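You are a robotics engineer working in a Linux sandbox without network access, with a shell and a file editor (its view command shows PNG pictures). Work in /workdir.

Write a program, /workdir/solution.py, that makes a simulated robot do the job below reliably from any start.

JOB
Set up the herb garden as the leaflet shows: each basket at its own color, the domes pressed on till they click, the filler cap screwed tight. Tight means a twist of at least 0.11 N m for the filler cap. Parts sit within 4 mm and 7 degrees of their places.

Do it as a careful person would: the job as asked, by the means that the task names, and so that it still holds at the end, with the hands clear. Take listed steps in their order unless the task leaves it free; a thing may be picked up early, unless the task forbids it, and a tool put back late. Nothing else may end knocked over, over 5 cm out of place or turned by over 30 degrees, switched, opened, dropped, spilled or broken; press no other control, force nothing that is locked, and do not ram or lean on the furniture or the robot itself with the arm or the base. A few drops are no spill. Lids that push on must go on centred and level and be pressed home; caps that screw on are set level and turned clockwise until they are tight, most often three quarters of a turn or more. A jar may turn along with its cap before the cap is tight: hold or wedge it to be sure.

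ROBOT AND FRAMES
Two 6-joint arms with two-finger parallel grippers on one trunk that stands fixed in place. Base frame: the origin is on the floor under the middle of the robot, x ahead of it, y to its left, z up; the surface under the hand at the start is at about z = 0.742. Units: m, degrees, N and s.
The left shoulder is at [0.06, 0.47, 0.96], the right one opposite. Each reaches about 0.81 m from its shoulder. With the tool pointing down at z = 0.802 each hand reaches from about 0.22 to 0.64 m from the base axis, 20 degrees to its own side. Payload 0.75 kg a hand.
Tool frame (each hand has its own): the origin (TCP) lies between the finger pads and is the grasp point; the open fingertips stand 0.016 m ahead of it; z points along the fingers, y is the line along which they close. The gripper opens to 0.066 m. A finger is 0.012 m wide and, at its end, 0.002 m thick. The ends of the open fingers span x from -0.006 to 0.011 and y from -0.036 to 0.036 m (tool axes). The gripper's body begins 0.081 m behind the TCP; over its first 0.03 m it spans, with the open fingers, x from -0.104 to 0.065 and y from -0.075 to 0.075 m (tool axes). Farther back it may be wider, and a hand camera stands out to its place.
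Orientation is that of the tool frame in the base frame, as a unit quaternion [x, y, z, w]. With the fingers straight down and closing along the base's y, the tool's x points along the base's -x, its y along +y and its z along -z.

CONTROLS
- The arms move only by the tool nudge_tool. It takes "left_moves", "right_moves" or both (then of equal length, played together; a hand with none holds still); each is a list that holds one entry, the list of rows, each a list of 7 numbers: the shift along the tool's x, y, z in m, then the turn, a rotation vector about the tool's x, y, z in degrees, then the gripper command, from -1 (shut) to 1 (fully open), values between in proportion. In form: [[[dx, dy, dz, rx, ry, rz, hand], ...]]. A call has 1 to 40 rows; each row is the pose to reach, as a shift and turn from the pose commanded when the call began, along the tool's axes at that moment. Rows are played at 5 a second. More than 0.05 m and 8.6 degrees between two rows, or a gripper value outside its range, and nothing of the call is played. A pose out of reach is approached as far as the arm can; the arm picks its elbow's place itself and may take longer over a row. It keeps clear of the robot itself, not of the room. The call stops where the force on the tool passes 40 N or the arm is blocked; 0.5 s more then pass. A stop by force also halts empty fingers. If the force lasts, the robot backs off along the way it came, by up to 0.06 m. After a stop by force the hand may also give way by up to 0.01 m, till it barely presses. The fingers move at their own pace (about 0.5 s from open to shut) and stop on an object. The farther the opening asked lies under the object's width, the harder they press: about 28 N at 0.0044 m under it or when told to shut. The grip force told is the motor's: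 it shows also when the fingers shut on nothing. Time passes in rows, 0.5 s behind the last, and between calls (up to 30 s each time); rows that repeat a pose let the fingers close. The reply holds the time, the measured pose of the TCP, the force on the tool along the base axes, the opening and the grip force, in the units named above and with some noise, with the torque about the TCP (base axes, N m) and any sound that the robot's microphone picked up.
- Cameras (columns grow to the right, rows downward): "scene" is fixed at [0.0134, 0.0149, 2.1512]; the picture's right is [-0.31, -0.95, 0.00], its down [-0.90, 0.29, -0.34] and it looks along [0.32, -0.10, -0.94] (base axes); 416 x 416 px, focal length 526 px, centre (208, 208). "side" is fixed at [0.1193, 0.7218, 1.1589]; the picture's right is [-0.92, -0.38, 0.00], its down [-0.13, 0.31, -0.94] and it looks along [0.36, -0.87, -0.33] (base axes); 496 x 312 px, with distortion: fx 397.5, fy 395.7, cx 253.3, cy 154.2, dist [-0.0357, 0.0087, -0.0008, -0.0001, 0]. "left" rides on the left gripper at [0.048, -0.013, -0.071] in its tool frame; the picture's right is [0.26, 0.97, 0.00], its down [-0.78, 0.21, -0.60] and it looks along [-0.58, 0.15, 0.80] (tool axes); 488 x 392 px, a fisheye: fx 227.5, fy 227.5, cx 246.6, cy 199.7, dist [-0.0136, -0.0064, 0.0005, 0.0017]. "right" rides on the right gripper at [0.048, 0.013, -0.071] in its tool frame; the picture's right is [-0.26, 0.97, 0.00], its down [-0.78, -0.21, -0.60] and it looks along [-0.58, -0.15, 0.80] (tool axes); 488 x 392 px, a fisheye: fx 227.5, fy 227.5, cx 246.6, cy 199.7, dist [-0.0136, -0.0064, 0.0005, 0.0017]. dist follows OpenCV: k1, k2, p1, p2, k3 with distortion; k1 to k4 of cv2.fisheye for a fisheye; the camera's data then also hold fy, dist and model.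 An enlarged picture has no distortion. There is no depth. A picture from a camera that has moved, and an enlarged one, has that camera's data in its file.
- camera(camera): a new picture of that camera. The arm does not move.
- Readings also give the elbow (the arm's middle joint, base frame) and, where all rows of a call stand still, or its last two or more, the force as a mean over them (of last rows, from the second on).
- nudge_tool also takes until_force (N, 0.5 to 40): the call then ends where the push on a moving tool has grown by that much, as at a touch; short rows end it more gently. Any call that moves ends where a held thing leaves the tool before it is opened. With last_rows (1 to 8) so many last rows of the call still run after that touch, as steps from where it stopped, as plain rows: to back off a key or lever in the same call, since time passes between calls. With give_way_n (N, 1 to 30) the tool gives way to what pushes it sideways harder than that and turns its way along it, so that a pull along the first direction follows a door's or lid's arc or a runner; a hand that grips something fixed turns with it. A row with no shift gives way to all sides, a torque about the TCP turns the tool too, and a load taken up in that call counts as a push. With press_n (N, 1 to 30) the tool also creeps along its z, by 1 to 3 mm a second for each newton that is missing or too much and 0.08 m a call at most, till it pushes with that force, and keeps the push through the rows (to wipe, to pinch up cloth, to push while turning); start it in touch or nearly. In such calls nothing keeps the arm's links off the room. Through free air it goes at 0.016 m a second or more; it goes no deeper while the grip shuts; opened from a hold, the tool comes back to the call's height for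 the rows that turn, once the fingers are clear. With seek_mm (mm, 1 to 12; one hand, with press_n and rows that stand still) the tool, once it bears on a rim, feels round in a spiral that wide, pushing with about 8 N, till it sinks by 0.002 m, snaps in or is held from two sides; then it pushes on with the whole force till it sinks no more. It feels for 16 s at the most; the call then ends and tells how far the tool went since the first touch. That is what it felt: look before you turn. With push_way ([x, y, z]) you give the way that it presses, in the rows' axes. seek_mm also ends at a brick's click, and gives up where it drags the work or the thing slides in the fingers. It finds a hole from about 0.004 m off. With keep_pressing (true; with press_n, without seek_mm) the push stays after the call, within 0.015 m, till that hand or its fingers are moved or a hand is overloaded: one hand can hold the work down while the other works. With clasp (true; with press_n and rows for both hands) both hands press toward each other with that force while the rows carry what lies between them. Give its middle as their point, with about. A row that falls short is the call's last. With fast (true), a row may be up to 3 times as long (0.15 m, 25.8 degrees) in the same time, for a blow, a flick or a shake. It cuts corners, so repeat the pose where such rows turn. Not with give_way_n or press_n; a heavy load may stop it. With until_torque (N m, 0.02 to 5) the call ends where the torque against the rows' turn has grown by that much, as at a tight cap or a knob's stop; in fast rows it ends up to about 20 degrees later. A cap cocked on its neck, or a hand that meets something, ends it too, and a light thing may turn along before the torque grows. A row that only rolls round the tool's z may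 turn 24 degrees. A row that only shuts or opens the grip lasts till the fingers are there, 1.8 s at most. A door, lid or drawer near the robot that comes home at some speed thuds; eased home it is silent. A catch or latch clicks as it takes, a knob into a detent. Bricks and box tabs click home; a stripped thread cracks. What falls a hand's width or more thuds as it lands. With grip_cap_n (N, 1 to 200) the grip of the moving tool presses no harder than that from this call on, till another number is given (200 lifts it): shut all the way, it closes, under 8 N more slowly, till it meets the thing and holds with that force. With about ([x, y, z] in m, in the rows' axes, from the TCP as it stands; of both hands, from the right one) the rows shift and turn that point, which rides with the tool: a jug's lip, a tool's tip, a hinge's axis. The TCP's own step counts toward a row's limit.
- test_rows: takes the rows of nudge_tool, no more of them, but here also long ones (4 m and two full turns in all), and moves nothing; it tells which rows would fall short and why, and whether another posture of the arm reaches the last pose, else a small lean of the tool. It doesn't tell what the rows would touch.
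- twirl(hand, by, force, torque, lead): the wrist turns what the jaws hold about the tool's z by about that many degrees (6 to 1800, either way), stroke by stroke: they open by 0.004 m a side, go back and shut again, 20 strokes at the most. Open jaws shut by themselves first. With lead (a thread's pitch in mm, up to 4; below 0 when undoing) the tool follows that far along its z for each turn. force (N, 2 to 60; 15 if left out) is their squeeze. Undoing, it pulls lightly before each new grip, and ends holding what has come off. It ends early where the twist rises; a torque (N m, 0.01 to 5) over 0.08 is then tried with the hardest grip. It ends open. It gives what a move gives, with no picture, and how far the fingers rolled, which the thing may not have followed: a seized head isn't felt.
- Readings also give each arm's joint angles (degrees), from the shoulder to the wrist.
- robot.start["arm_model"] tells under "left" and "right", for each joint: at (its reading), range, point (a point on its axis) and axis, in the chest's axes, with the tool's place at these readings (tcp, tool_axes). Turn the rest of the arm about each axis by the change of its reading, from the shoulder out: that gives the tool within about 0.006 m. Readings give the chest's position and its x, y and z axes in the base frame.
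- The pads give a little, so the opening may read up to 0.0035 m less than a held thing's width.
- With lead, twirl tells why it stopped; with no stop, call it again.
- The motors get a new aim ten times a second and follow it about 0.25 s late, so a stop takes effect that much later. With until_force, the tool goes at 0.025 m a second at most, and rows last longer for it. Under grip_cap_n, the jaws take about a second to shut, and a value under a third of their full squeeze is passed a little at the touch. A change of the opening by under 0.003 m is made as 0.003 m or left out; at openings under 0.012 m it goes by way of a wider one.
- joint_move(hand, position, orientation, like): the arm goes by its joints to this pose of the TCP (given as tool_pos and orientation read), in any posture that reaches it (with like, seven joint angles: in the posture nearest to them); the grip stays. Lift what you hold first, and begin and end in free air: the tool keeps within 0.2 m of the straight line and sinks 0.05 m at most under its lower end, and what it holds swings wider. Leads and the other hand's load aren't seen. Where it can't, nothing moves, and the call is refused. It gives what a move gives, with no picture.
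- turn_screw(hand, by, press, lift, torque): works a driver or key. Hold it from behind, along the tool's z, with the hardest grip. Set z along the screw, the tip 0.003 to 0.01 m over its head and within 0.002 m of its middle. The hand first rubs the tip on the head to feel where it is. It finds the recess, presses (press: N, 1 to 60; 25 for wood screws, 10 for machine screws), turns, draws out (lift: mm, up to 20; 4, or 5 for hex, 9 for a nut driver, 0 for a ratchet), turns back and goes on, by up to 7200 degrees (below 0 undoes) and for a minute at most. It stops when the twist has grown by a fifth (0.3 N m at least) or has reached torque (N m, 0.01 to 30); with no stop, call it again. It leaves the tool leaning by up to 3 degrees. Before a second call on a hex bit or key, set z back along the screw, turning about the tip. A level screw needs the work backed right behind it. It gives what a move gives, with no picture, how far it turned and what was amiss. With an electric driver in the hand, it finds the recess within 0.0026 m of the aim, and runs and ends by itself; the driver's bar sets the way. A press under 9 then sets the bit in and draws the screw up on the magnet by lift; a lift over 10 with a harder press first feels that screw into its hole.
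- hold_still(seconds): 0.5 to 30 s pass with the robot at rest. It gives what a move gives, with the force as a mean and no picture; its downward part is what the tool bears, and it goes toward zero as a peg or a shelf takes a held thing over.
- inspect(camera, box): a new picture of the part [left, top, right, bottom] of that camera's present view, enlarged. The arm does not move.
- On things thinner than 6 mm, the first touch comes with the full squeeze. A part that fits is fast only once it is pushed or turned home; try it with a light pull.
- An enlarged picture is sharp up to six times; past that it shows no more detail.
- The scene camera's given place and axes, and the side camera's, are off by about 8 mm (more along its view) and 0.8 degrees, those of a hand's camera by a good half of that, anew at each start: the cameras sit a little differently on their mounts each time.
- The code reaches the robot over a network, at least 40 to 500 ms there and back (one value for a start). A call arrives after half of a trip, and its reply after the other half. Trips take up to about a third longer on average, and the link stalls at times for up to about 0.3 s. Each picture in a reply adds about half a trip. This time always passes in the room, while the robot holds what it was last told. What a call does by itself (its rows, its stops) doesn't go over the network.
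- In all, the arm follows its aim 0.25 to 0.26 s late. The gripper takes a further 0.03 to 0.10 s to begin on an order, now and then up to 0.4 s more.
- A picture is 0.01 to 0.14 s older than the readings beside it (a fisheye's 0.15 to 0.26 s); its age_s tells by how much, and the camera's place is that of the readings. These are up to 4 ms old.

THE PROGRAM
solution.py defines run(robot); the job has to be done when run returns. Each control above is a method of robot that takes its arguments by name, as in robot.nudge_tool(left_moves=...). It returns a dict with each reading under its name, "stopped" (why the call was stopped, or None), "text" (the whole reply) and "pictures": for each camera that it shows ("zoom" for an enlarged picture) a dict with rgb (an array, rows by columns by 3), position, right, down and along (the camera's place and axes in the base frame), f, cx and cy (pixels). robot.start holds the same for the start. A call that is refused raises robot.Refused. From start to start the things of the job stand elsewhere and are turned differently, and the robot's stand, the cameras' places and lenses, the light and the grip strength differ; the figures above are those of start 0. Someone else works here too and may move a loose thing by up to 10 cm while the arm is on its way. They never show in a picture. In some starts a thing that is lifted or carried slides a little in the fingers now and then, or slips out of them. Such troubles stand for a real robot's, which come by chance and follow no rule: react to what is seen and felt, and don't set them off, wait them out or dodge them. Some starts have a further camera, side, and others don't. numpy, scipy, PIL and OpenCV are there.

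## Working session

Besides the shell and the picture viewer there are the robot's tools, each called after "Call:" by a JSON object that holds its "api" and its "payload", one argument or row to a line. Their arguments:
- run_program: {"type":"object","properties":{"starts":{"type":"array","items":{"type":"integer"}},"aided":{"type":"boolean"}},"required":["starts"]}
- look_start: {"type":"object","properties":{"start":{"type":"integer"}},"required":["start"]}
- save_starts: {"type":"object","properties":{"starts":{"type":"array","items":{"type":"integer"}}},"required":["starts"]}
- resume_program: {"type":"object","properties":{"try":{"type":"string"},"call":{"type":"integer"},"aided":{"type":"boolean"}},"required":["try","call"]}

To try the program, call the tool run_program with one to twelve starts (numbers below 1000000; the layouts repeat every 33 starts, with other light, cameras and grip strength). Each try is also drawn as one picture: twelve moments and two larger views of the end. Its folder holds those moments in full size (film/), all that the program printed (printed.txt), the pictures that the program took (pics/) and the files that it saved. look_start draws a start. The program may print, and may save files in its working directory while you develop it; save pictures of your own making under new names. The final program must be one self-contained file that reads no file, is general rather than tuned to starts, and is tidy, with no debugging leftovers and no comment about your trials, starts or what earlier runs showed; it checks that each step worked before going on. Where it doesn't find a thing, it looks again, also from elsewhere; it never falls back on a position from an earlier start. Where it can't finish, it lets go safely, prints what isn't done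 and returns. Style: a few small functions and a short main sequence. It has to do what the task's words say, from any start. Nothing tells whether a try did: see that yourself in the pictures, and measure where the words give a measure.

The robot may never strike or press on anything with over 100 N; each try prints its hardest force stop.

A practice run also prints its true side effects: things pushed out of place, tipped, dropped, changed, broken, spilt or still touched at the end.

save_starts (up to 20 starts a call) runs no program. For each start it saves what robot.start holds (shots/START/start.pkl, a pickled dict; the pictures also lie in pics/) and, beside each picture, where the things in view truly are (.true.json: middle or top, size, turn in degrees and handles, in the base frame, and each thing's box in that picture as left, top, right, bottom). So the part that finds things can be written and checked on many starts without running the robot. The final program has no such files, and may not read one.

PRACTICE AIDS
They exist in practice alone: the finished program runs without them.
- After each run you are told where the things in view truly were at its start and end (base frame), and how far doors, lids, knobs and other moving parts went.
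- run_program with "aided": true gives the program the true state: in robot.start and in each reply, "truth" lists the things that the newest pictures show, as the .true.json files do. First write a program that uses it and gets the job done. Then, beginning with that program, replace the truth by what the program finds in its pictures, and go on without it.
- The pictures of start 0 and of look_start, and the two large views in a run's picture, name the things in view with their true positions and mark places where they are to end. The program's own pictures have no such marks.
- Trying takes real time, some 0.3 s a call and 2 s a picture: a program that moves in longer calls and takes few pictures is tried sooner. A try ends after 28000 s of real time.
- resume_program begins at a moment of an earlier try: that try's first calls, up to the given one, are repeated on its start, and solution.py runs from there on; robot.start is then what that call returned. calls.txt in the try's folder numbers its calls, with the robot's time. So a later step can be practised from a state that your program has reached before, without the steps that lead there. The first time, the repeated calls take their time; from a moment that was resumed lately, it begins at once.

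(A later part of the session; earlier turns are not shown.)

```bash
cd /workdir && wc -l src/*.py && cat build.sh && ls
```

```text
   55 src/a_kin.py
  129 src/b_shape.py
   88 src/c_view.py
   92 src/d_fit.py
   48 src/dev.py
  183 src/e_parts.py
   51 src/f_chain.py
  118 src/g_belief.py
  106 src/h_map.py
  130 src/i_arm.py
  118 src/j_bench.py
  123 src/k_plan.py
   56 src/l_look.py
    5 src/y_main.py
 1302 total
#!/bin/sh
cd /workdir; if [ "$1" = dev ]; then cat src/[a-y]_*.py src/dev.py $2 > solution.py; else cat src/[a-y]_*.py > solution.py; fi; python3 -m py_compile solution.py; wc -l solution.py
__pycache__
an1.py
an3.py
armfit.pkl
armfit.py
armfit2.py
armfit3.py
boxfit.py
build.sh
exp1.py
exp2.py
exp3.py
fing.pkl
fing.py
fing2.py
geo.py
geo0.pkl
geo1.pkl
geo1a.pkl
geo2.py
geo_init.py
lay.py
lib.py
logs.py
mont.py
pics
runs
shots
solution.py
src
start0
t.py
v
```

```bash
cd /workdir && cat src/a_kin.py src/b_shape.py src/c_view.py src/d_fit.py
```

```text
from functools import cache, cached_property
from itertools import islice, product

import cv2
import numpy as np
from scipy import ndimage
from scipy.optimize import least_squares
from scipy.spatial import ConvexHull
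from scipy.spatial.transform import Rotation

MM, DEG = 0.001, np.pi / 180
X, Y, Z = np.eye(3)


# ---------------------------------------------------------------- poses

def rot(vector):
    return cv2.Rodrigues(np.asarray(vector, float))[0]


def rotvec(matrix):
    return Rotation.from_matrix(matrix[:3, :3]).as_rotvec()


def pose(place=(0, 0, 0), turn=(0, 0, 0)):
    """4 x 4 pose from a place and a rotation vector or matrix."""
    T = np.eye(4)
    T[:3, :3] = turn if np.ndim(turn) == 2 else rot(turn)
    T[:3, 3] = place
    return T


def inv(T):
    return pose(-T[:3, :3].T @ T[:3, 3], T[:3, :3].T)


def apply(T, points):
    return np.asarray(points, float) @ T[:3, :3].T + T[:3, 3]


def raised(T, height):
    return pose(height * Z) @ T


def unit(v):
    v = np.asarray(v, float)
    return v / np.maximum(np.linalg.norm(v, axis=-1, keepdims=True), 1e-12)


def cross(a, b):
    return np.array([a[1] * b[2] - a[2] * b[1], a[2] * b[0] - a[0] * b[2], a[0] * b[1] - a[1] * b[0]])


def wrap(angle):
    return (angle + np.pi) % (2 * np.pi) - np.pi


# ---------------------------------------------------------------- shapes

class Solid:
    """Convex body, given by its corners in mm."""

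    def __init__(self, corners):
        self.corners = np.asarray(corners, float) * MM
        self.planes = np.unique(ConvexHull(self.corners).equations.round(6), axis=0)
        self.middle = (self.corners.max(0) + self.corners.min(0)) / 2
        self.radius = np.linalg.norm(self.corners - self.middle, axis=1).max()

    def distance(self, points):
        return (points @ self.planes[:, :3].T + self.planes[:, 3]).max(-1)

    def hides(self, points, eye, margin):
        """Which points cannot be seen from the eye, with the body grown by the margin."""
        sight = self.middle - eye
        if sight @ sight - (unit(points - eye) @ sight).max(initial=0) ** 2 > (self.radius + margin) ** 2:
            return False
        start = points @ self.planes[:, :3].T + self.planes[:, 3] - margin
        rate = (eye - points) @ self.planes[:, :3].T
        meet = -start / np.where(np.abs(rate) < 1e-12, 1e-12, rate)
        enter = np.where(rate < 0, meet, 0).max(1)
        leave = np.where(rate >= 0, meet, 1).min(1)
        return np.maximum(enter, 0) < np.minimum(leave, 1)


def box(x0, x1, y0, y1, z0, z1):
    return Solid([(x, y, z) for x in (x0, x1) for y in (y0, y1) for z in (z0, z1)])


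def cone(r0, z0, r1, z1, x=0, y=0):
    turns = np.arange(16) * np.pi / 8
    return Solid([(x + r * np.cos(a), y + r * np.sin(a), z) for r, z in ((r0, z0), (r1, z1)) for a in turns])


class Shape:
    """A part's bodies and the edges that it shows in a picture; sizes are given in mm.

    Each edge point has a tangent and an outward direction. Its step tells whether the picture
    gets darker (-1) or brighter (+1) outward, or 0 where that depends on the background.
    """

    def __init__(self, *solids):
        self.solids, self.sides = list(solids), []
        self.edges = np.zeros((0, 10))

    def add(self, points, tangents, outward, step):
        columns = [np.broadcast_to(c, (len(points), 3)) for c in (points * MM, tangents, outward)]
        self.edges = np.vstack([self.edges, np.column_stack(columns + [np.full(len(points), step)])])

    def line(self, a, b, count, outward=Z, step=0):
        a, b = np.array(a, float), np.array(b, float)
        self.add(a + (np.arange(count)[:, None] + 0.5) / count * (b - a), unit(b - a), outward, step)

    def frame(self, x0, x1, y0, y1, z, counts, step=0, gap=0):
        self.line((x0 + gap, y0, z), (x1 - gap, y0, z), counts[0], -Y, step)
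        self.line((x0 + gap, y1, z), (x1 - gap, y1, z), counts[0], Y, step)
        self.line((x0, y0 + gap, z), (x0, y1 - gap, z), counts[1], -X, step)
        self.line((x1, y0 + gap, z), (x1, y1 - gap, z), counts[1], X, step)

    def circle(self, r, z, count, x=0, y=0, step=0):
        a = (np.arange(count) + 0.5) * 2 * np.pi / count
        out = np.column_stack([np.cos(a), np.sin(a), 0 * a])
        self.add(out * r + (x, y, z), np.cross(Z, out), out, step)

    def side(self, a, ra, b, rb, count, step=0):
        """Outline of a round or tapered rod from a to b."""
        self.sides.append((np.array(a) * MM, ra * MM, np.array(b) * MM, rb * MM, count, step))

    def block(self, x0, x1, y0, y1, z0, z1, r, counts, step=0):
        """A box whose edges are rounded by r; its outline is that of twelve rods."""
        low, high = np.array([x0, y0, z0]) + r, np.array([x1, y1, z1]) - r
        inner = [np.where(np.array(c), high, low) for c in np.ndindex(2, 2, 2)]
        self.solids.append(Solid([c + s * r * axis for c in inner for axis in np.eye(3) for s in (-1, 1)]))
        for a in inner:
            for axis in range(3):
                if a[axis] == low[axis] and counts[axis]:
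                    self.side(a, r, np.where(np.arange(3) == axis, high, a), r, counts[axis], step)

    def corners(self):
        return np.vstack([solid.corners for solid in self.solids])

    @cached_property
    def dots(self):
        """Points along all edges of the bodies, to test for room."""
        dots = []
        for solid in self.solids:
            hull = ConvexHull(solid.corners)
            for face, k in np.ndindex(hull.neighbors.shape):
                other = hull.neighbors[face, k]
                if other > face and hull.equations[face, :3] @ hull.equations[other, :3] < 0.9:
                    a, b = solid.corners[np.delete(hull.simplices[face], k)]
                    dots += list(np.linspace(a, b, int(np.linalg.norm(a - b) / 0.011) + 2))
        return np.unique(np.round(dots, 4), axis=0)

    def distance(self, points):
        corners = self.corners()
        gaps = np.maximum(corners.min(0) - points, points - corners.max(0)).max(-1)
        near = gaps < 0.03
        gaps[near] = np.min([solid.distance(points[near]) for solid in self.solids], 0)
        return gaps

    def seen_from(self, eye):
        """Rows of point, tangent, outward direction and step, for an eye in the part's frame."""
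        rows = [self.edges]
        for a, ra, b, rb, count, step in self.sides:
            length = np.linalg.norm(b - a)
            axis = (b - a) / length
            height = (eye - a) @ axis
            toward = eye - a - height * axis
            cos = np.clip((ra + (rb - ra) * height / length) / max(np.linalg.norm(toward), 1e-9), -1, 1)
            toward = unit(toward)
            across = np.sqrt(1 - cos * cos) * cross(axis, toward)
            share = (np.arange(count)[:, None] + 0.5) / count
            for out in (cos * toward + across, cos * toward - across):
                p, q = a + ra * out, b + rb * out
                row = np.empty((count, 10))
                row[:, :3], row[:, 3:6], row[:, 6:9], row[:, 9] = p + share * (q - p), unit(q - p), out, step
                rows.append(row)
        return np.vstack(rows)

    def hides(self, points, eye, margin):
        hidden = np.zeros(len(points), bool)
        for solid in self.solids:
            hidden |= solid.hides(points, eye, margin)
        return hidden


# ---------------------------------------------------------------- pictures

class View:
    """A picture with its lens and the camera's pose as the robot gives it."""

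    def __init__(self, picture, camera, whole=None):
        self.rgb = np.asarray(picture['rgb'], np.float32)
        self.size = np.array(self.rgb.shape[1::-1])
        self.f = np.array([picture['f'], picture.get('fy', picture['f'])])
        self.centre = np.array([picture['cx'], picture['cy']]) - 0.5
        self.fisheye = picture['dist'] if picture.get('model') == 'fisheye' else None
        axes = np.column_stack([picture['right'], picture['down'], picture['along']])
        self.given = pose(picture['position'], Rotation.from_matrix(axes).as_matrix())
        self.camera, self.aim = camera, inv((whole or self).given) @ self.given

    @property
    def T(self):
        return self.camera.T @ self.aim

    def pixels(self, points):
        """Pixels of points in the base frame."""
        return self.project(apply(inv(self.T), points))

    def project(self, points):
        """Pixels of points in the camera's frame."""
        flat, depth = points[..., :2], points[..., 2:]
        if self.fisheye is None:
            return self.centre + self.f * flat / np.maximum(depth, 1e-3)
        r = np.hypot(flat[..., :1], flat[..., 1:]) + 1e-12
        angle = np.arctan2(r, depth)
        return self.centre + self.f * flat * (self.bend(angle) * angle / r)

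    def bend(self, angle):
        k, square = self.fisheye, np.minimum(angle, 1.4) ** 2
        return 1 + square * (k[0] + square * (k[1] + square * (k[2] + square * k[3])))

    def rays(self, pixels):
        flat = (np.asarray(pixels, float) - self.centre) / self.f
        if self.fisheye is None:
            return unit(np.concatenate([flat, np.ones_like(flat[..., :1])], -1))
        angle = r = np.linalg.norm(flat, axis=-1, keepdims=True) + 1e-12
        for _ in range(4):
            angle = r / self.bend(angle)
        return np.concatenate([flat / r * np.sin(angle), np.cos(angle)], -1)

    def shows(self, pixels, border=3):
        inside = ((pixels > border) & (pixels < self.size - 1 - border)).all(-1)
        if self.fisheye is not None:
            inside &= np.linalg.norm(pixels - self.centre, axis=-1) < 0.49 * self.size[0] - border
        return inside

    def margin(self, points):
        """How far inside the picture these points of the base frame lie, in pixels."""
        pixels = self.pixels(points)
        return np.minimum(pixels, self.size - pixels).min()

    def sample(self, pixels, image=None):
        image = self.rgb if image is None else image
        grid = np.asarray(pixels, np.float32).reshape(len(pixels), -1, 2)
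        values = cv2.remap(image, grid, None, cv2.INTER_LINEAR, borderMode=cv2.BORDER_REPLICATE)
        return values.reshape(np.shape(pixels)[:-1] + image.shape[2:])

    def outline(self, edges, T):
        """Pixels and outward normals of edge points of a part whose pose in the camera is T."""
        points = apply(T, edges[:, :3])
        pixels = self.project(points)
        along = unit(self.project(points + 1e-4 * edges[:, 3:6] @ T[:3, :3].T) - pixels)
        outward = self.project(points + 1e-4 * edges[:, 6:9] @ T[:3, :3].T) - pixels
        normals = along[:, ::-1] * (1, -1)
        return pixels, normals * np.where((normals * outward).sum(1) < 0, -1, 1)[:, None]

    def steps(self, pixels, normals, signs, reach):
        """Offsets and strengths of the colour steps along each normal, a row for each point."""
        offsets = np.arange(-np.ceil(reach) - 1.5, np.ceil(reach) + 1.6, 0.5)
        line = pixels[:, None] + offsets[:, None] * normals[:, None]
        along = (normals[:, ::-1] * (1, -1))[:, None]
        colours = sum(self.sample(line + k * along) for k in (-1, 0, 1)) / 3
        colours = ndimage.gaussian_filter1d(colours, 0.8, axis=1, mode='nearest')
        slope = colours[:, 2:] - colours[:, :-2]
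        light = slope.mean(2)
        size = np.sqrt(light ** 2 + 2 * slope.var(2))
        before, here, after = size[:, :-2], size[:, 1:-1], size[:, 2:]
        peak = (here > before) & (here >= after) & (light[:, 1:-1] * signs[:, None] >= 0)
        shift = 0.25 * (after - before) / np.maximum(2 * here - before - after, 1e-6)
        strength = np.where(peak, here / (colours[:, 2:-2].mean(2) + 40), 0)
        return offsets[2:-2] + np.clip(shift, -0.5, 0.5), strength


# ---------------------------------------------------------------- fitting outlines

def twist(T):
    return np.r_[T[:3, 3], rotvec(T)]


def moved(T, step):
    """The pose T after a small shift and turn along its own axes."""
    return T @ pose(step[:3], step[3:])


def carry(T):
    """Takes a small shift and turn in T's axes into those of the frame that T is given in."""
    A = np.zeros((6, 6))
    A[:3, :3] = A[3:, 3:] = T[:3, :3]
    A[:3, 3:] = np.cross(T[:3, 3], T[:3, :3].T).T
    return A


def spread(mm, degrees):
    """Covariance of a pose from its standard deviations."""
    return np.diag(np.r_[np.broadcast_to(mm, 3) * MM, np.broadcast_to(degrees, 3) * DEG] ** 2)


def slopes(view, points, normals, T):
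    """How far each edge point moves along its normal, in pixels, for each small change of T."""
    local = apply(T, points)
    shifts = view.project(local[:, None] + 1e-5 * T[:3, :3].T) - view.project(local)[:, None]
    linear = (shifts * normals[:, None]).sum(2) / 1e-5
    return np.hstack([linear, np.cross(points, linear)])


def search(view, edges, T, cov):
    """The pose within the spread cov around T at which most edge points lie on a colour step."""
    edges = edges[::len(edges) // 150 + 1]
    pixels, normals = view.outline(edges, T)
    root = np.linalg.cholesky(cov + 1e-14 * np.eye(6))
    J = slopes(view, edges[:, :3], normals, T) @ root
    reach = int(np.clip(3.5 * np.linalg.norm(J, axis=1).max() + 3, 4, 70))
    offsets, strengths = view.steps(pixels, normals, edges[:, 9], reach)
    marks = np.sqrt(np.clip((strengths - 0.008) / 0.06, 0, 1)).astype(np.float32)
    _, sizes, axes = np.linalg.svd(J / np.sqrt(len(J)), full_matrices=False)
    rows, rng = np.arange(len(edges)), np.random.default_rng(0)
    best, width, count = np.zeros((1, 6)), np.inf, 3000
    for blur in np.maximum(sizes[0] / np.array([5, 8, 14, 25, 50]), 0.7):
        soft = np.minimum(cv2.GaussianBlur(marks, (0, 1), 2 * blur) * 5 * blur, 1)
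        soft = soft - 0.5 * np.minimum(cv2.GaussianBlur(marks, (0, 1), 8 * blur) * 5 * blur, 1)
        noise = rng.standard_normal((count, len(sizes))) * np.minimum(width / (sizes + 1e-9), 1.2 if count > 1500 else 0.4)
        tries = np.vstack([best, best[rng.integers(len(best), size=count)] + noise @ axes])
        columns = np.clip((2 * tries @ J.T + marks.shape[1] / 2).astype(int), 0, marks.shape[1] - 1)
        scores = soft[rows, columns].mean(1) - 0.004 * (tries ** 2).sum(1)
        best, width, count = tries[np.argsort(-scores)[:30]], blur, 1000
    return moved(T, root @ best[0])


class Fit:
    """Pose T of a part in a camera, found from a guess with the spread cov.

    share is the part of its outline that was found, info the inverse covariance that the
    picture alone gives and pull the step from T toward the picture's own best pose, times info.
    """

    def __init__(self, view, edges_at, guess, cov):
        self.T, self.share, self.count = guess, 0.0, 0
        edges = edges_at(guess)
        if len(edges) < 8:
            return
        T, prior = search(view, edges, guess, cov), np.linalg.inv(cov + 1e-14 * np.eye(6))
        for reach in (3, 2, 1.2):
            edges = edges_at(T)
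            if len(edges) < 8:
                return
            pixels, normals = view.outline(edges, T)
            J = slopes(view, edges[:, :3], normals, T)
            grain = np.hypot(0.45, 0.2 * MM * np.linalg.norm(J[:, :3], axis=1))
            offsets, strengths = view.steps(pixels, normals, edges[:, 9], 3 * reach * grain.max())
            rows, step = np.arange(len(edges)), np.zeros(6)
            for _ in range(3):
                gaps = (offsets - (J @ step)[:, None]) / grain[:, None]
                pick = (np.minimum(strengths, 0.1) * np.exp(-0.25 * (gaps / reach) ** 2)).argmax(1)
                gap, clear = gaps[rows, pick], np.clip(strengths[rows, pick] / 0.015 - 0.5, 0, 1)
                weights = clear / (1 + (gap / reach) ** 2) ** 2 / grain ** 2 * min(0.5, 40 / len(edges))
                info, pull = J.T @ (J * weights[:, None]), J.T @ (weights * offsets[rows, pick])
                step = np.linalg.solve(info + prior, pull + prior @ twist(inv(T) @ guess))
            T = moved(T, step)
        self.T, self.info, self.pull, self.count = T, info, pull - info @ step, len(edges)
        self.found = clear * (np.abs(gap) < 2)
        self.share, self.pixels = self.found.mean(), pixels
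        off = twist(inv(guess) @ T)
        self.surprise = np.sqrt(off @ prior @ off)
```

```bash
cd /workdir && cat src/e_parts.py src/f_chain.py src/g_belief.py
```

```text
# ---------------------------------------------------------------- the kit (mm; z up from each part's foot)

RIM, FLOOR, CRADLE, SOCKET, SOCKET_FLOOR = 66, 4, (-70, 24), (0, 67.5), 26
LIP, DECK_TOP, NECK, NECK_TOP = 6.5, 10.7, (100, 33), 19.7
HOLES = [(57 * k, -12) for k in range(-2, 3)]
FLANGE, LAMP_SOCKET = 36, (0, 46)


def tank_shape():
    s = Shape(box(-150, 150, -55, -51, 0, 65.4), box(-150, 150, 51, 55, 0, 65.4), box(-150, -146, -55, 55, 0, 65.4),
              box(146, 150, -55, 55, 0, 65.4), box(-150, 150, -55, 55, 0, FLOOR), box(-15.5, 15.5, 55, 80, 0, 65.7))
    s.frame(-150, 150, -55, 55, 65.4, (30, 14), gap=6)
    s.frame(-146.2, 146.2, -51.2, 51.2, 65.4, (10, 4), 1, gap=6)
    s.frame(-150, 150, -55, 55, 0.2, (20, 8), gap=6)
    s.frame(-11.4, 11.4, 59.2, 75.9, 65.7, (7, 6), 1, gap=1)
    s.line((-15, 80, 65.7), (15, 80, 65.7), 6, Y)
    x, y = CRADLE
    for e in (-1, 1):
        s.line((e * 15.5, 57, 65.7), (e * 15.5, 80, 65.7), 5, e * X)
        s.line((e * 15.5, 80, 5), (e * 15.5, 80, 65), 5, e * X)
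        s.line((x + e * 24, y - 17, 13.8), (x + e * 24, y + 17, 13.8), 4, e * X)
        for f in (-1, 1):
            s.line((x + e * 14, y + f * 19, 13.8), (x + e * 22, y + f * 19, 13.8), 2, f * Y)
    return s


def deck_shape():
    s = Shape(box(-150, 150, -55, 55, LIP, DECK_TOP), cone(12, DECK_TOP, 12, NECK_TOP, *NECK),
              box(-145, 145, -50, 50, 0, LIP))
    s.frame(-150, 150, -55, 55, DECK_TOP, (30, 12), 1, gap=2)
    s.frame(-150, 150, -55, 55, LIP, (30, 12), 1, gap=2)
    for x, y in HOLES:
        s.circle(15.5, DECK_TOP, 16, x, y)
        s.frame(x - 22.1, x + 22.1, -52, -36.7, DECK_TOP + 0.2, (6, 3), -1, gap=1)
    s.circle(12, NECK_TOP, 12, *NECK)
    s.circle(9, NECK_TOP, 12, *NECK, step=1)
    s.block(-29.8, 29.8, 22, 34, 7, 30.8, 2.5, (4, 1, 1))
    return s


def basket_shape():
    s = Shape(cone(12.4, 0, 14.7, FLANGE), cone(21, FLANGE, 21, 39), cone(15.5, 39, 15.5, 50))
    for r, z, count in ((15.5, 50, 24), (13.4, 50, 24), (21, FLANGE, 32), (21, 39, 32), (12.4, 0.2, 24)):
        s.circle(r, z, count)
    s.side((0, 0, 0), 12.4, (0, 0, FLANGE), 14.7, 8)
    s.side((0, 0, 39), 15.5, (0, 0, 50), 15.5, 3)
    return s


def sponge_shape():
    s = Shape(cone(9.1, 0, 11.9, 34), cone(11.9, 34, 11.8, 56))
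    s.circle(11.8, 56, 24)
    s.circle(9.1, 0.1, 24)
    s.circle(3, 56.1, 6, step=1)
    s.side((0, 0, 0), 9.1, (0, 0, 34), 11.9, 10)
    s.side((0, 0, 34), 11.9, (0, 0, 56), 11.8, 7)
    return s


def dome_shape():
    s = Shape(cone(19.1, 0, 18.5, 23), cone(18.5, 23, 16, 28.8), cone(16, 28.8, 9, 32))
    s.circle(19.1, 0.1, 40)
    s.side((0, 0, 0), 19.1, (0, 0, 23), 18.5, 8)
    s.side((0, 0, 23), 18.5, (0, 0, 28.8), 16, 2)
    s.circle(18.5, 23, 32)
    s.circle(16, 28.8, 32)
    return s


def pump_shape():
    s = Shape(cone(5, 34, 5, 46))
    s.block(-19.9, 19.9, -14.9, 14.9, 0, 33.8, 2.5, (10, 8, 8), 1)
    s.circle(5, 46, 8)
    s.circle(3, 46, 6, step=1)
    return s


def cap_shape():
    s = Shape(cone(16.5, 0, 16.2, 15.3), cone(16.2, 15.3, 4, 17))
    s.circle(16.5, 0.2, 40)
    s.circle(16.2, 15.3, 32)
    s.side((0, 0, 0), 16.5, (0, 0, 14), 16.5, 5)
    return s


def post_shape():
    s = Shape()
    s.block(-10.9, 10.9, -7.9, 7.9, -79.9, 79.9, 0.5, (8, 6, 24))
    return s


def lamp_shape():
    s = Shape()
    s.block(-109.8, 109.8, -58.4, -12.6, 0.5, 18, 3, (30, 10, 2))
    s.block(-15, 15, -16, 37, 0.5, 18, 2, (0, 10, 0))
    s.block(-15.4, 15.4, 33.6, 58.4, 0, 31.2, 0.7, (8, 6, 6))
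    for x in np.linspace(50, 90, 7):
        for e in (-1, 1):
            s.frame(e * x - 0.9, e * x + 0.9, -49, -22, 18.1, (1, 2), 1)
    return s


def leaflet_shape():
    s = Shape(Solid([(x, y, z) for x in (-210, 210) for y, z in ((0, 0), (0, 4), (150.5, 265), (150.5, 0))]))
    s.line((-210, 0, 3), (210, 0, 3), 30, -Y)
    s.line((-210, 150.5, 265), (210, 150.5, 265), 30, Y)
    for e in (-1, 1):
        s.line((e * 210, 0, 4), (e * 210, 150.5, 265), 20, e * X)
    return s


@cache
def finger_shape(width):
    """Both fingers in the tool's frame, at an opening in mm."""
    s = Shape()
    for e in (-1, 1):
        def at(x, y, z):
            return np.array([x, e * (y + width / 2), z])
        tip = [at(x, y, 16.3) for x in (-0.6, 8.9) for y in (0, 1.7)]
        root = [at(x, y, z) for x, z in ((19.3, -38), (-26, -53), (19, -53)) for y in (6.3, 26.7)]
        bulge = [at(x, y, z) for x, z in ((19, -38), (27.5, -48), (27, -55), (-26, -53), (20, -82), (-20, -82))
                 for y in (7, 27)]
        s.solids += [Solid(tip + root), Solid(bulge)]
        s.line(at(8, 0, 16.5), at(0.3, -0.2, 16.1), 8, Z, 1)
        s.line(at(-0.6, -0.2, 16), at(-25.1, 6.6, -51), 24, -X, 1)
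        s.line(at(8.7, 1.66, 16.54), at(16.6, 20.5, -24.1), 20, e * Y, 1)
        s.line(at(11, 1.17, 5.7), at(19.3, 5.9, -37.6), 6, X)
        s.line(at(2.3, 1.9, -2), at(-16.8, 7.1, -55), 8, X)
    return s


@cache
def gripper_shape(width):
    """Fingers, rail, camera, side block and wrist."""
    return Shape(*finger_shape(width).solids, box(-25, 25, -75, 75, -105, -81), box(38, 65, -25, 25, -90, -67),
                 box(-104, -50, -24, 24, -150, -97), box(-34, 34, -40, 40, -220, -105))


def turns(count):
    return [pose(turn=Z * 2 * np.pi * k / count) for k in range(count)]


class Grip:
    """A way to hold a part: the tool's pose in the part's frame, with the fingertips at a point in mm."""

    def __init__(self, point, width, heading, tilt, cost):
        self.T = pose(np.array(point) * MM, Z * heading * DEG) @ pose(turn=Y * (180 - tilt) * DEG) @ pose(-TIP)
        self.width, self.cost = width * MM, cost


def grips(point, width, headings=(0,), tilts=range(-40, 51, 10), cost=0):
    return [Grip(point, width, heading, tilt, cost) for heading in headings for tilt in tilts]


class Kind:
    """What is known of a sort of part: alike are the turns that leave it the same, squeeze its grip
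    force in N, and depth how far it goes into its seat, in mm."""

    def __init__(self, shape, alike, ways=(), squeeze=28, depth=0, rest=(0, 0, 0)):
        self.shape, self.alike, self.grips = shape, np.array(alike), ways
        self.squeeze, self.depth, self.round = squeeze, depth * MM, len(alike) > 4
        self.rest = self.lying(rest)

    def lying(self, turn):
        """The part's pose on the table after this turn."""
        return pose(-Z * apply(pose(turn=turn), self.shape.corners())[:, 2].min(), turn)


TIP = np.array([4.2, 0, 15]) * MM
ROUND = turns(24)
LEAFLET, TANK = Kind(leaflet_shape(), turns(1)), Kind(tank_shape(), turns(1))
PUMP = Kind(pump_shape(), turns(2), grips((0, 0, 24), 40, (90,)) + grips((0, 0, 24), 30), depth=10)
DECK = Kind(deck_shape(), turns(1), grips((0, 28, 19), 12, (0, 180)), depth=LIP)
CAP = Kind(cap_shape(), ROUND, grips((0, 0, 8), 33), depth=3)
BASKET = Kind(basket_shape(), ROUND, grips((0, 0, 45), 31), squeeze=15, depth=FLANGE)
SPONGE = Kind(sponge_shape(), ROUND, grips((0, 0, 49), 24), squeeze=6, depth=42)
DOME = Kind(dome_shape(), ROUND, grips((0, 0, 14), 37.5), squeeze=10, depth=11)
POST = Kind(post_shape(), [T @ U for T in turns(2) for U in (pose(), pose(turn=X * np.pi))],
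            grips((0, 0, 20), 22, (90,), range(-70, -29, 10)), depth=RIM - SOCKET_FLOOR, rest=X * np.pi / 2)
LAMP = Kind(lamp_shape(), turns(1), grips((0, 2, 8), 30, (90, -90)) + grips((0, 20, 8), 30, (90, -90), cost=1)
            + grips((30, -35.5, 8), 46, (0, 180), cost=2) + grips((-30, -35.5, 8), 46, (0, 180), cost=2), depth=25)


# ---------------------------------------------------------------- arm geometry

AXES = np.array([Z, Y, Y, X, Y, X])
LINKS = np.array([(0, 0, 0), (0, 0, 0), (0.06, 0, 0.3), (0.2, 0, 0), (0.1, 0, 0), (0, 0, 0)])
HAND, FOLD = 0.1997, np.array([0, 0, np.pi / 2, 0, 0, 0])
LOWEST, HIGHEST = np.radians([(-175, -104, 2, -175, -105, -175), (175, 70, 178, 175, 126, 175)])
MASSES = np.array([0, 0.79, 0.32, 0.41, 0.12, 0.65])
CENTRES = np.array([(0, 0, 0, 1), (0.02, 0, 0.2, 1), (0.105, 0, 0, 1), (0.05, 0, 0, 1), (0.046, 0, 0.01, 1),
                    (0.11, 0, 0.01, 1)])


def chain(q):
    """Frames of the six links and of the tool, from the shoulder."""
    frames, T = [], np.eye(4)
    for axis, link, angle in zip(AXES, LINKS, q - FOLD):
        T = T @ pose(link, axis * angle)
        frames.append(T)
    return np.array(frames + [T @ pose(HAND * X, Y * np.pi / 2)])


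def jacobian(frames):
    """Shift of the TCP and turn of the tool, in base axes, for each joint."""
    axes = np.einsum('nij,nj->ni', frames[:6, :3, :3], AXES)
    return np.vstack([np.cross(axes, frames[6, :3, 3] - frames[:6, :3, 3]).T, axes.T])


def joints_for(T):
    """Joint angles for tool poses given from the shoulder; nan where they are out of reach."""
    wrist = T[..., :3, 3] - HAND * T[..., :3, 2]
    upper, lower, crank = np.linalg.norm(LINKS[2]), 0.3, np.arctan2(0.06, 0.3)
    span = np.linalg.norm(wrist, axis=-1)
    span = np.where((span < upper + lower) & (span > 0.05), span, np.nan)
    waist = np.arctan2(wrist[..., 1], wrist[..., 0])
    shoulder = np.arccos(wrist[..., 2] / span) - np.arccos((upper ** 2 + span ** 2 - lower ** 2) / (2 * upper * span))
    elbow = np.arccos((span ** 2 - upper ** 2 - lower ** 2) / (2 * upper * lower))
    pitch = shoulder + elbow
    along = np.stack([np.sin(pitch) * np.cos(waist), np.sin(pitch) * np.sin(waist), np.cos(pitch)], -1)
    across = np.stack([-np.sin(waist), np.cos(waist), 0 * waist], -1)
    R = np.stack([along, across, np.cross(along, across)], -2) @ T[..., :3, :3]
    return np.stack([waist, shoulder - crank, elbow + crank, np.arctan2(R[..., 1, 2], -R[..., 2, 2]),
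                     np.arccos(R[..., 0, 2].clip(-1, 1)), np.arctan2(R[..., 0, 1], -R[..., 0, 0])], -1)


def weight(frames):
    """Torque of the arm's own weight at each joint."""
    loads = np.einsum('nij,nj->ni', frames[:6], CENTRES) * MASSES[:, None]
    loads = np.cumsum(loads[::-1], 0)[::-1]
    moments = np.cross(loads[:, :3] - loads[:, 3:] * frames[:6, :3, 3], -9.81 * Z)
    return np.einsum('nij,nj,ni->n', frames[:6, :3, :3], AXES, moments)


# ---------------------------------------------------------------- where things are

class Belief:
    """Kalman filter over the poses of the parts, the cameras' mounts and the arms' errors."""

    def __init__(self):
        self.frames, self.cov = [], np.zeros((0, 0))

    def enter(self, frame):
        self.frames.append(frame)
        self.cov = np.pad(self.cov, (0, 6))
        return slice(len(self.cov) - 6, len(self.cov))

    def update(self, H, info, pull):
        gain = self.cov @ H.T @ np.linalg.inv(np.eye(len(H)) + info @ H @ self.cov @ H.T)
        self.cov -= gain @ info @ H @ self.cov
        self.cov = (self.cov + self.cov.T) / 2
        step = gain @ pull
        for frame in self.frames:
            frame.shift(step[frame.slot])


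class Frame:
    """An uncertain pose within a parent frame."""

    def __init__(self, belief, parent, local, cov):
        self.belief, self.slot = belief, belief.enter(self)
        self.put(parent, local, cov)

    def put(self, parent, local, cov, keep=0.0):
        """Sets the pose anew, keeping only a share of what was known of it."""
        self.parent, self.local = parent, local
        self.belief.cov[self.slot] *= keep
        self.belief.cov[:, self.slot] *= keep
        self.loosen((1 - keep ** 2) * cov)

    def loosen(self, cov):
        self.belief.cov[self.slot, self.slot] += cov

    def shift(self, step):
        self.local = moved(self.local, step)

    @property
    def T(self):
        return self.parent.T @ self.local if self.parent else self.local

    def motion(self):
        return carry(self.T)

    def slope(self):
        """How the frame moves in the base frame with each unknown of the filter."""
        H = self.parent.slope() if self.parent else np.zeros((6, len(self.belief.cov)))
        H[:, self.slot] = self.motion()
        return H


class Joints(Frame):
    """The tool's pose from the shoulder. Its unknowns are the joints' zero errors, which leave the TCP
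    in place at the home posture."""

    HOME = joints_for(pose((0.13, 0, -0.17), Y * np.pi))

    def __init__(self, belief, shoulder):
        super().__init__(belief, shoulder, pose(), np.diag(np.radians([0.9, 0.4, 0.4, 2.4, 2.4, 3.2]) ** 2))
        self.read, self.zero = self.HOME, np.zeros(6)
        self.shift(0)

    def shift(self, step):
        self.zero = self.zero + step
        self.origin = pose((chain(self.HOME) - chain(self.HOME + self.zero))[6, :3, 3])
        self.local = self.origin @ chain(self.read + self.zero)[6]

    def motion(self):
        J = jacobian(chain(self.read + self.zero))
        J[:3] -= jacobian(chain(self.HOME + self.zero))[:3]
        return carry(pose(self.T[:3, 3])) @ J


def level(T, mm, degrees):
    """A spread given along the base's axes, in the axes of the pose T."""
    A = carry(pose(turn=T[:3, :3].T))
    return A @ spread(mm, degrees) @ A.T


class Part(Frame):
    """A thing of the kit; it has no parent while it is not known where it is."""

    def __init__(self, belief, name, kind, colour):
        super().__init__(belief, None, pose(), spread(0, 0))
        self.name, self.kind, self.colour = name, kind, colour

    def attach(self, parent, mm, degrees, T=None):
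        T = self.T if T is None else T
        self.put(parent, inv(parent.T) @ T, level(T, mm, degrees))

    def slide(self, mm, degrees):
        """Allows for the part having slid on what it stands on."""
        self.loosen(level(self.T, (mm, mm, 0), (0, 0, degrees)))


class Camera(Frame):
    def __init__(self, robot, name, belief, parent, local, cov):
        super().__init__(belief, parent, local, cov)
        self.robot, self.name, self.fingers = robot, name, Shape()

    def shoot(self):
        self.whole = View(self.robot.camera(camera=self.name)['pictures'][self.name], self)
        return self.whole

    def zoom(self, middle, half):
        """An enlarged picture of a square of the last whole one."""
        size = self.whole.size
        half = np.clip(half, size[0] / 12, size.min() / 2)
        middle = np.clip(middle, half, size - half)
        reply = self.robot.inspect(camera=self.name, box=np.r_[middle - half, middle + half].astype(int).tolist())
        return View(reply['pictures']['zoom'], self, self.whole)
```

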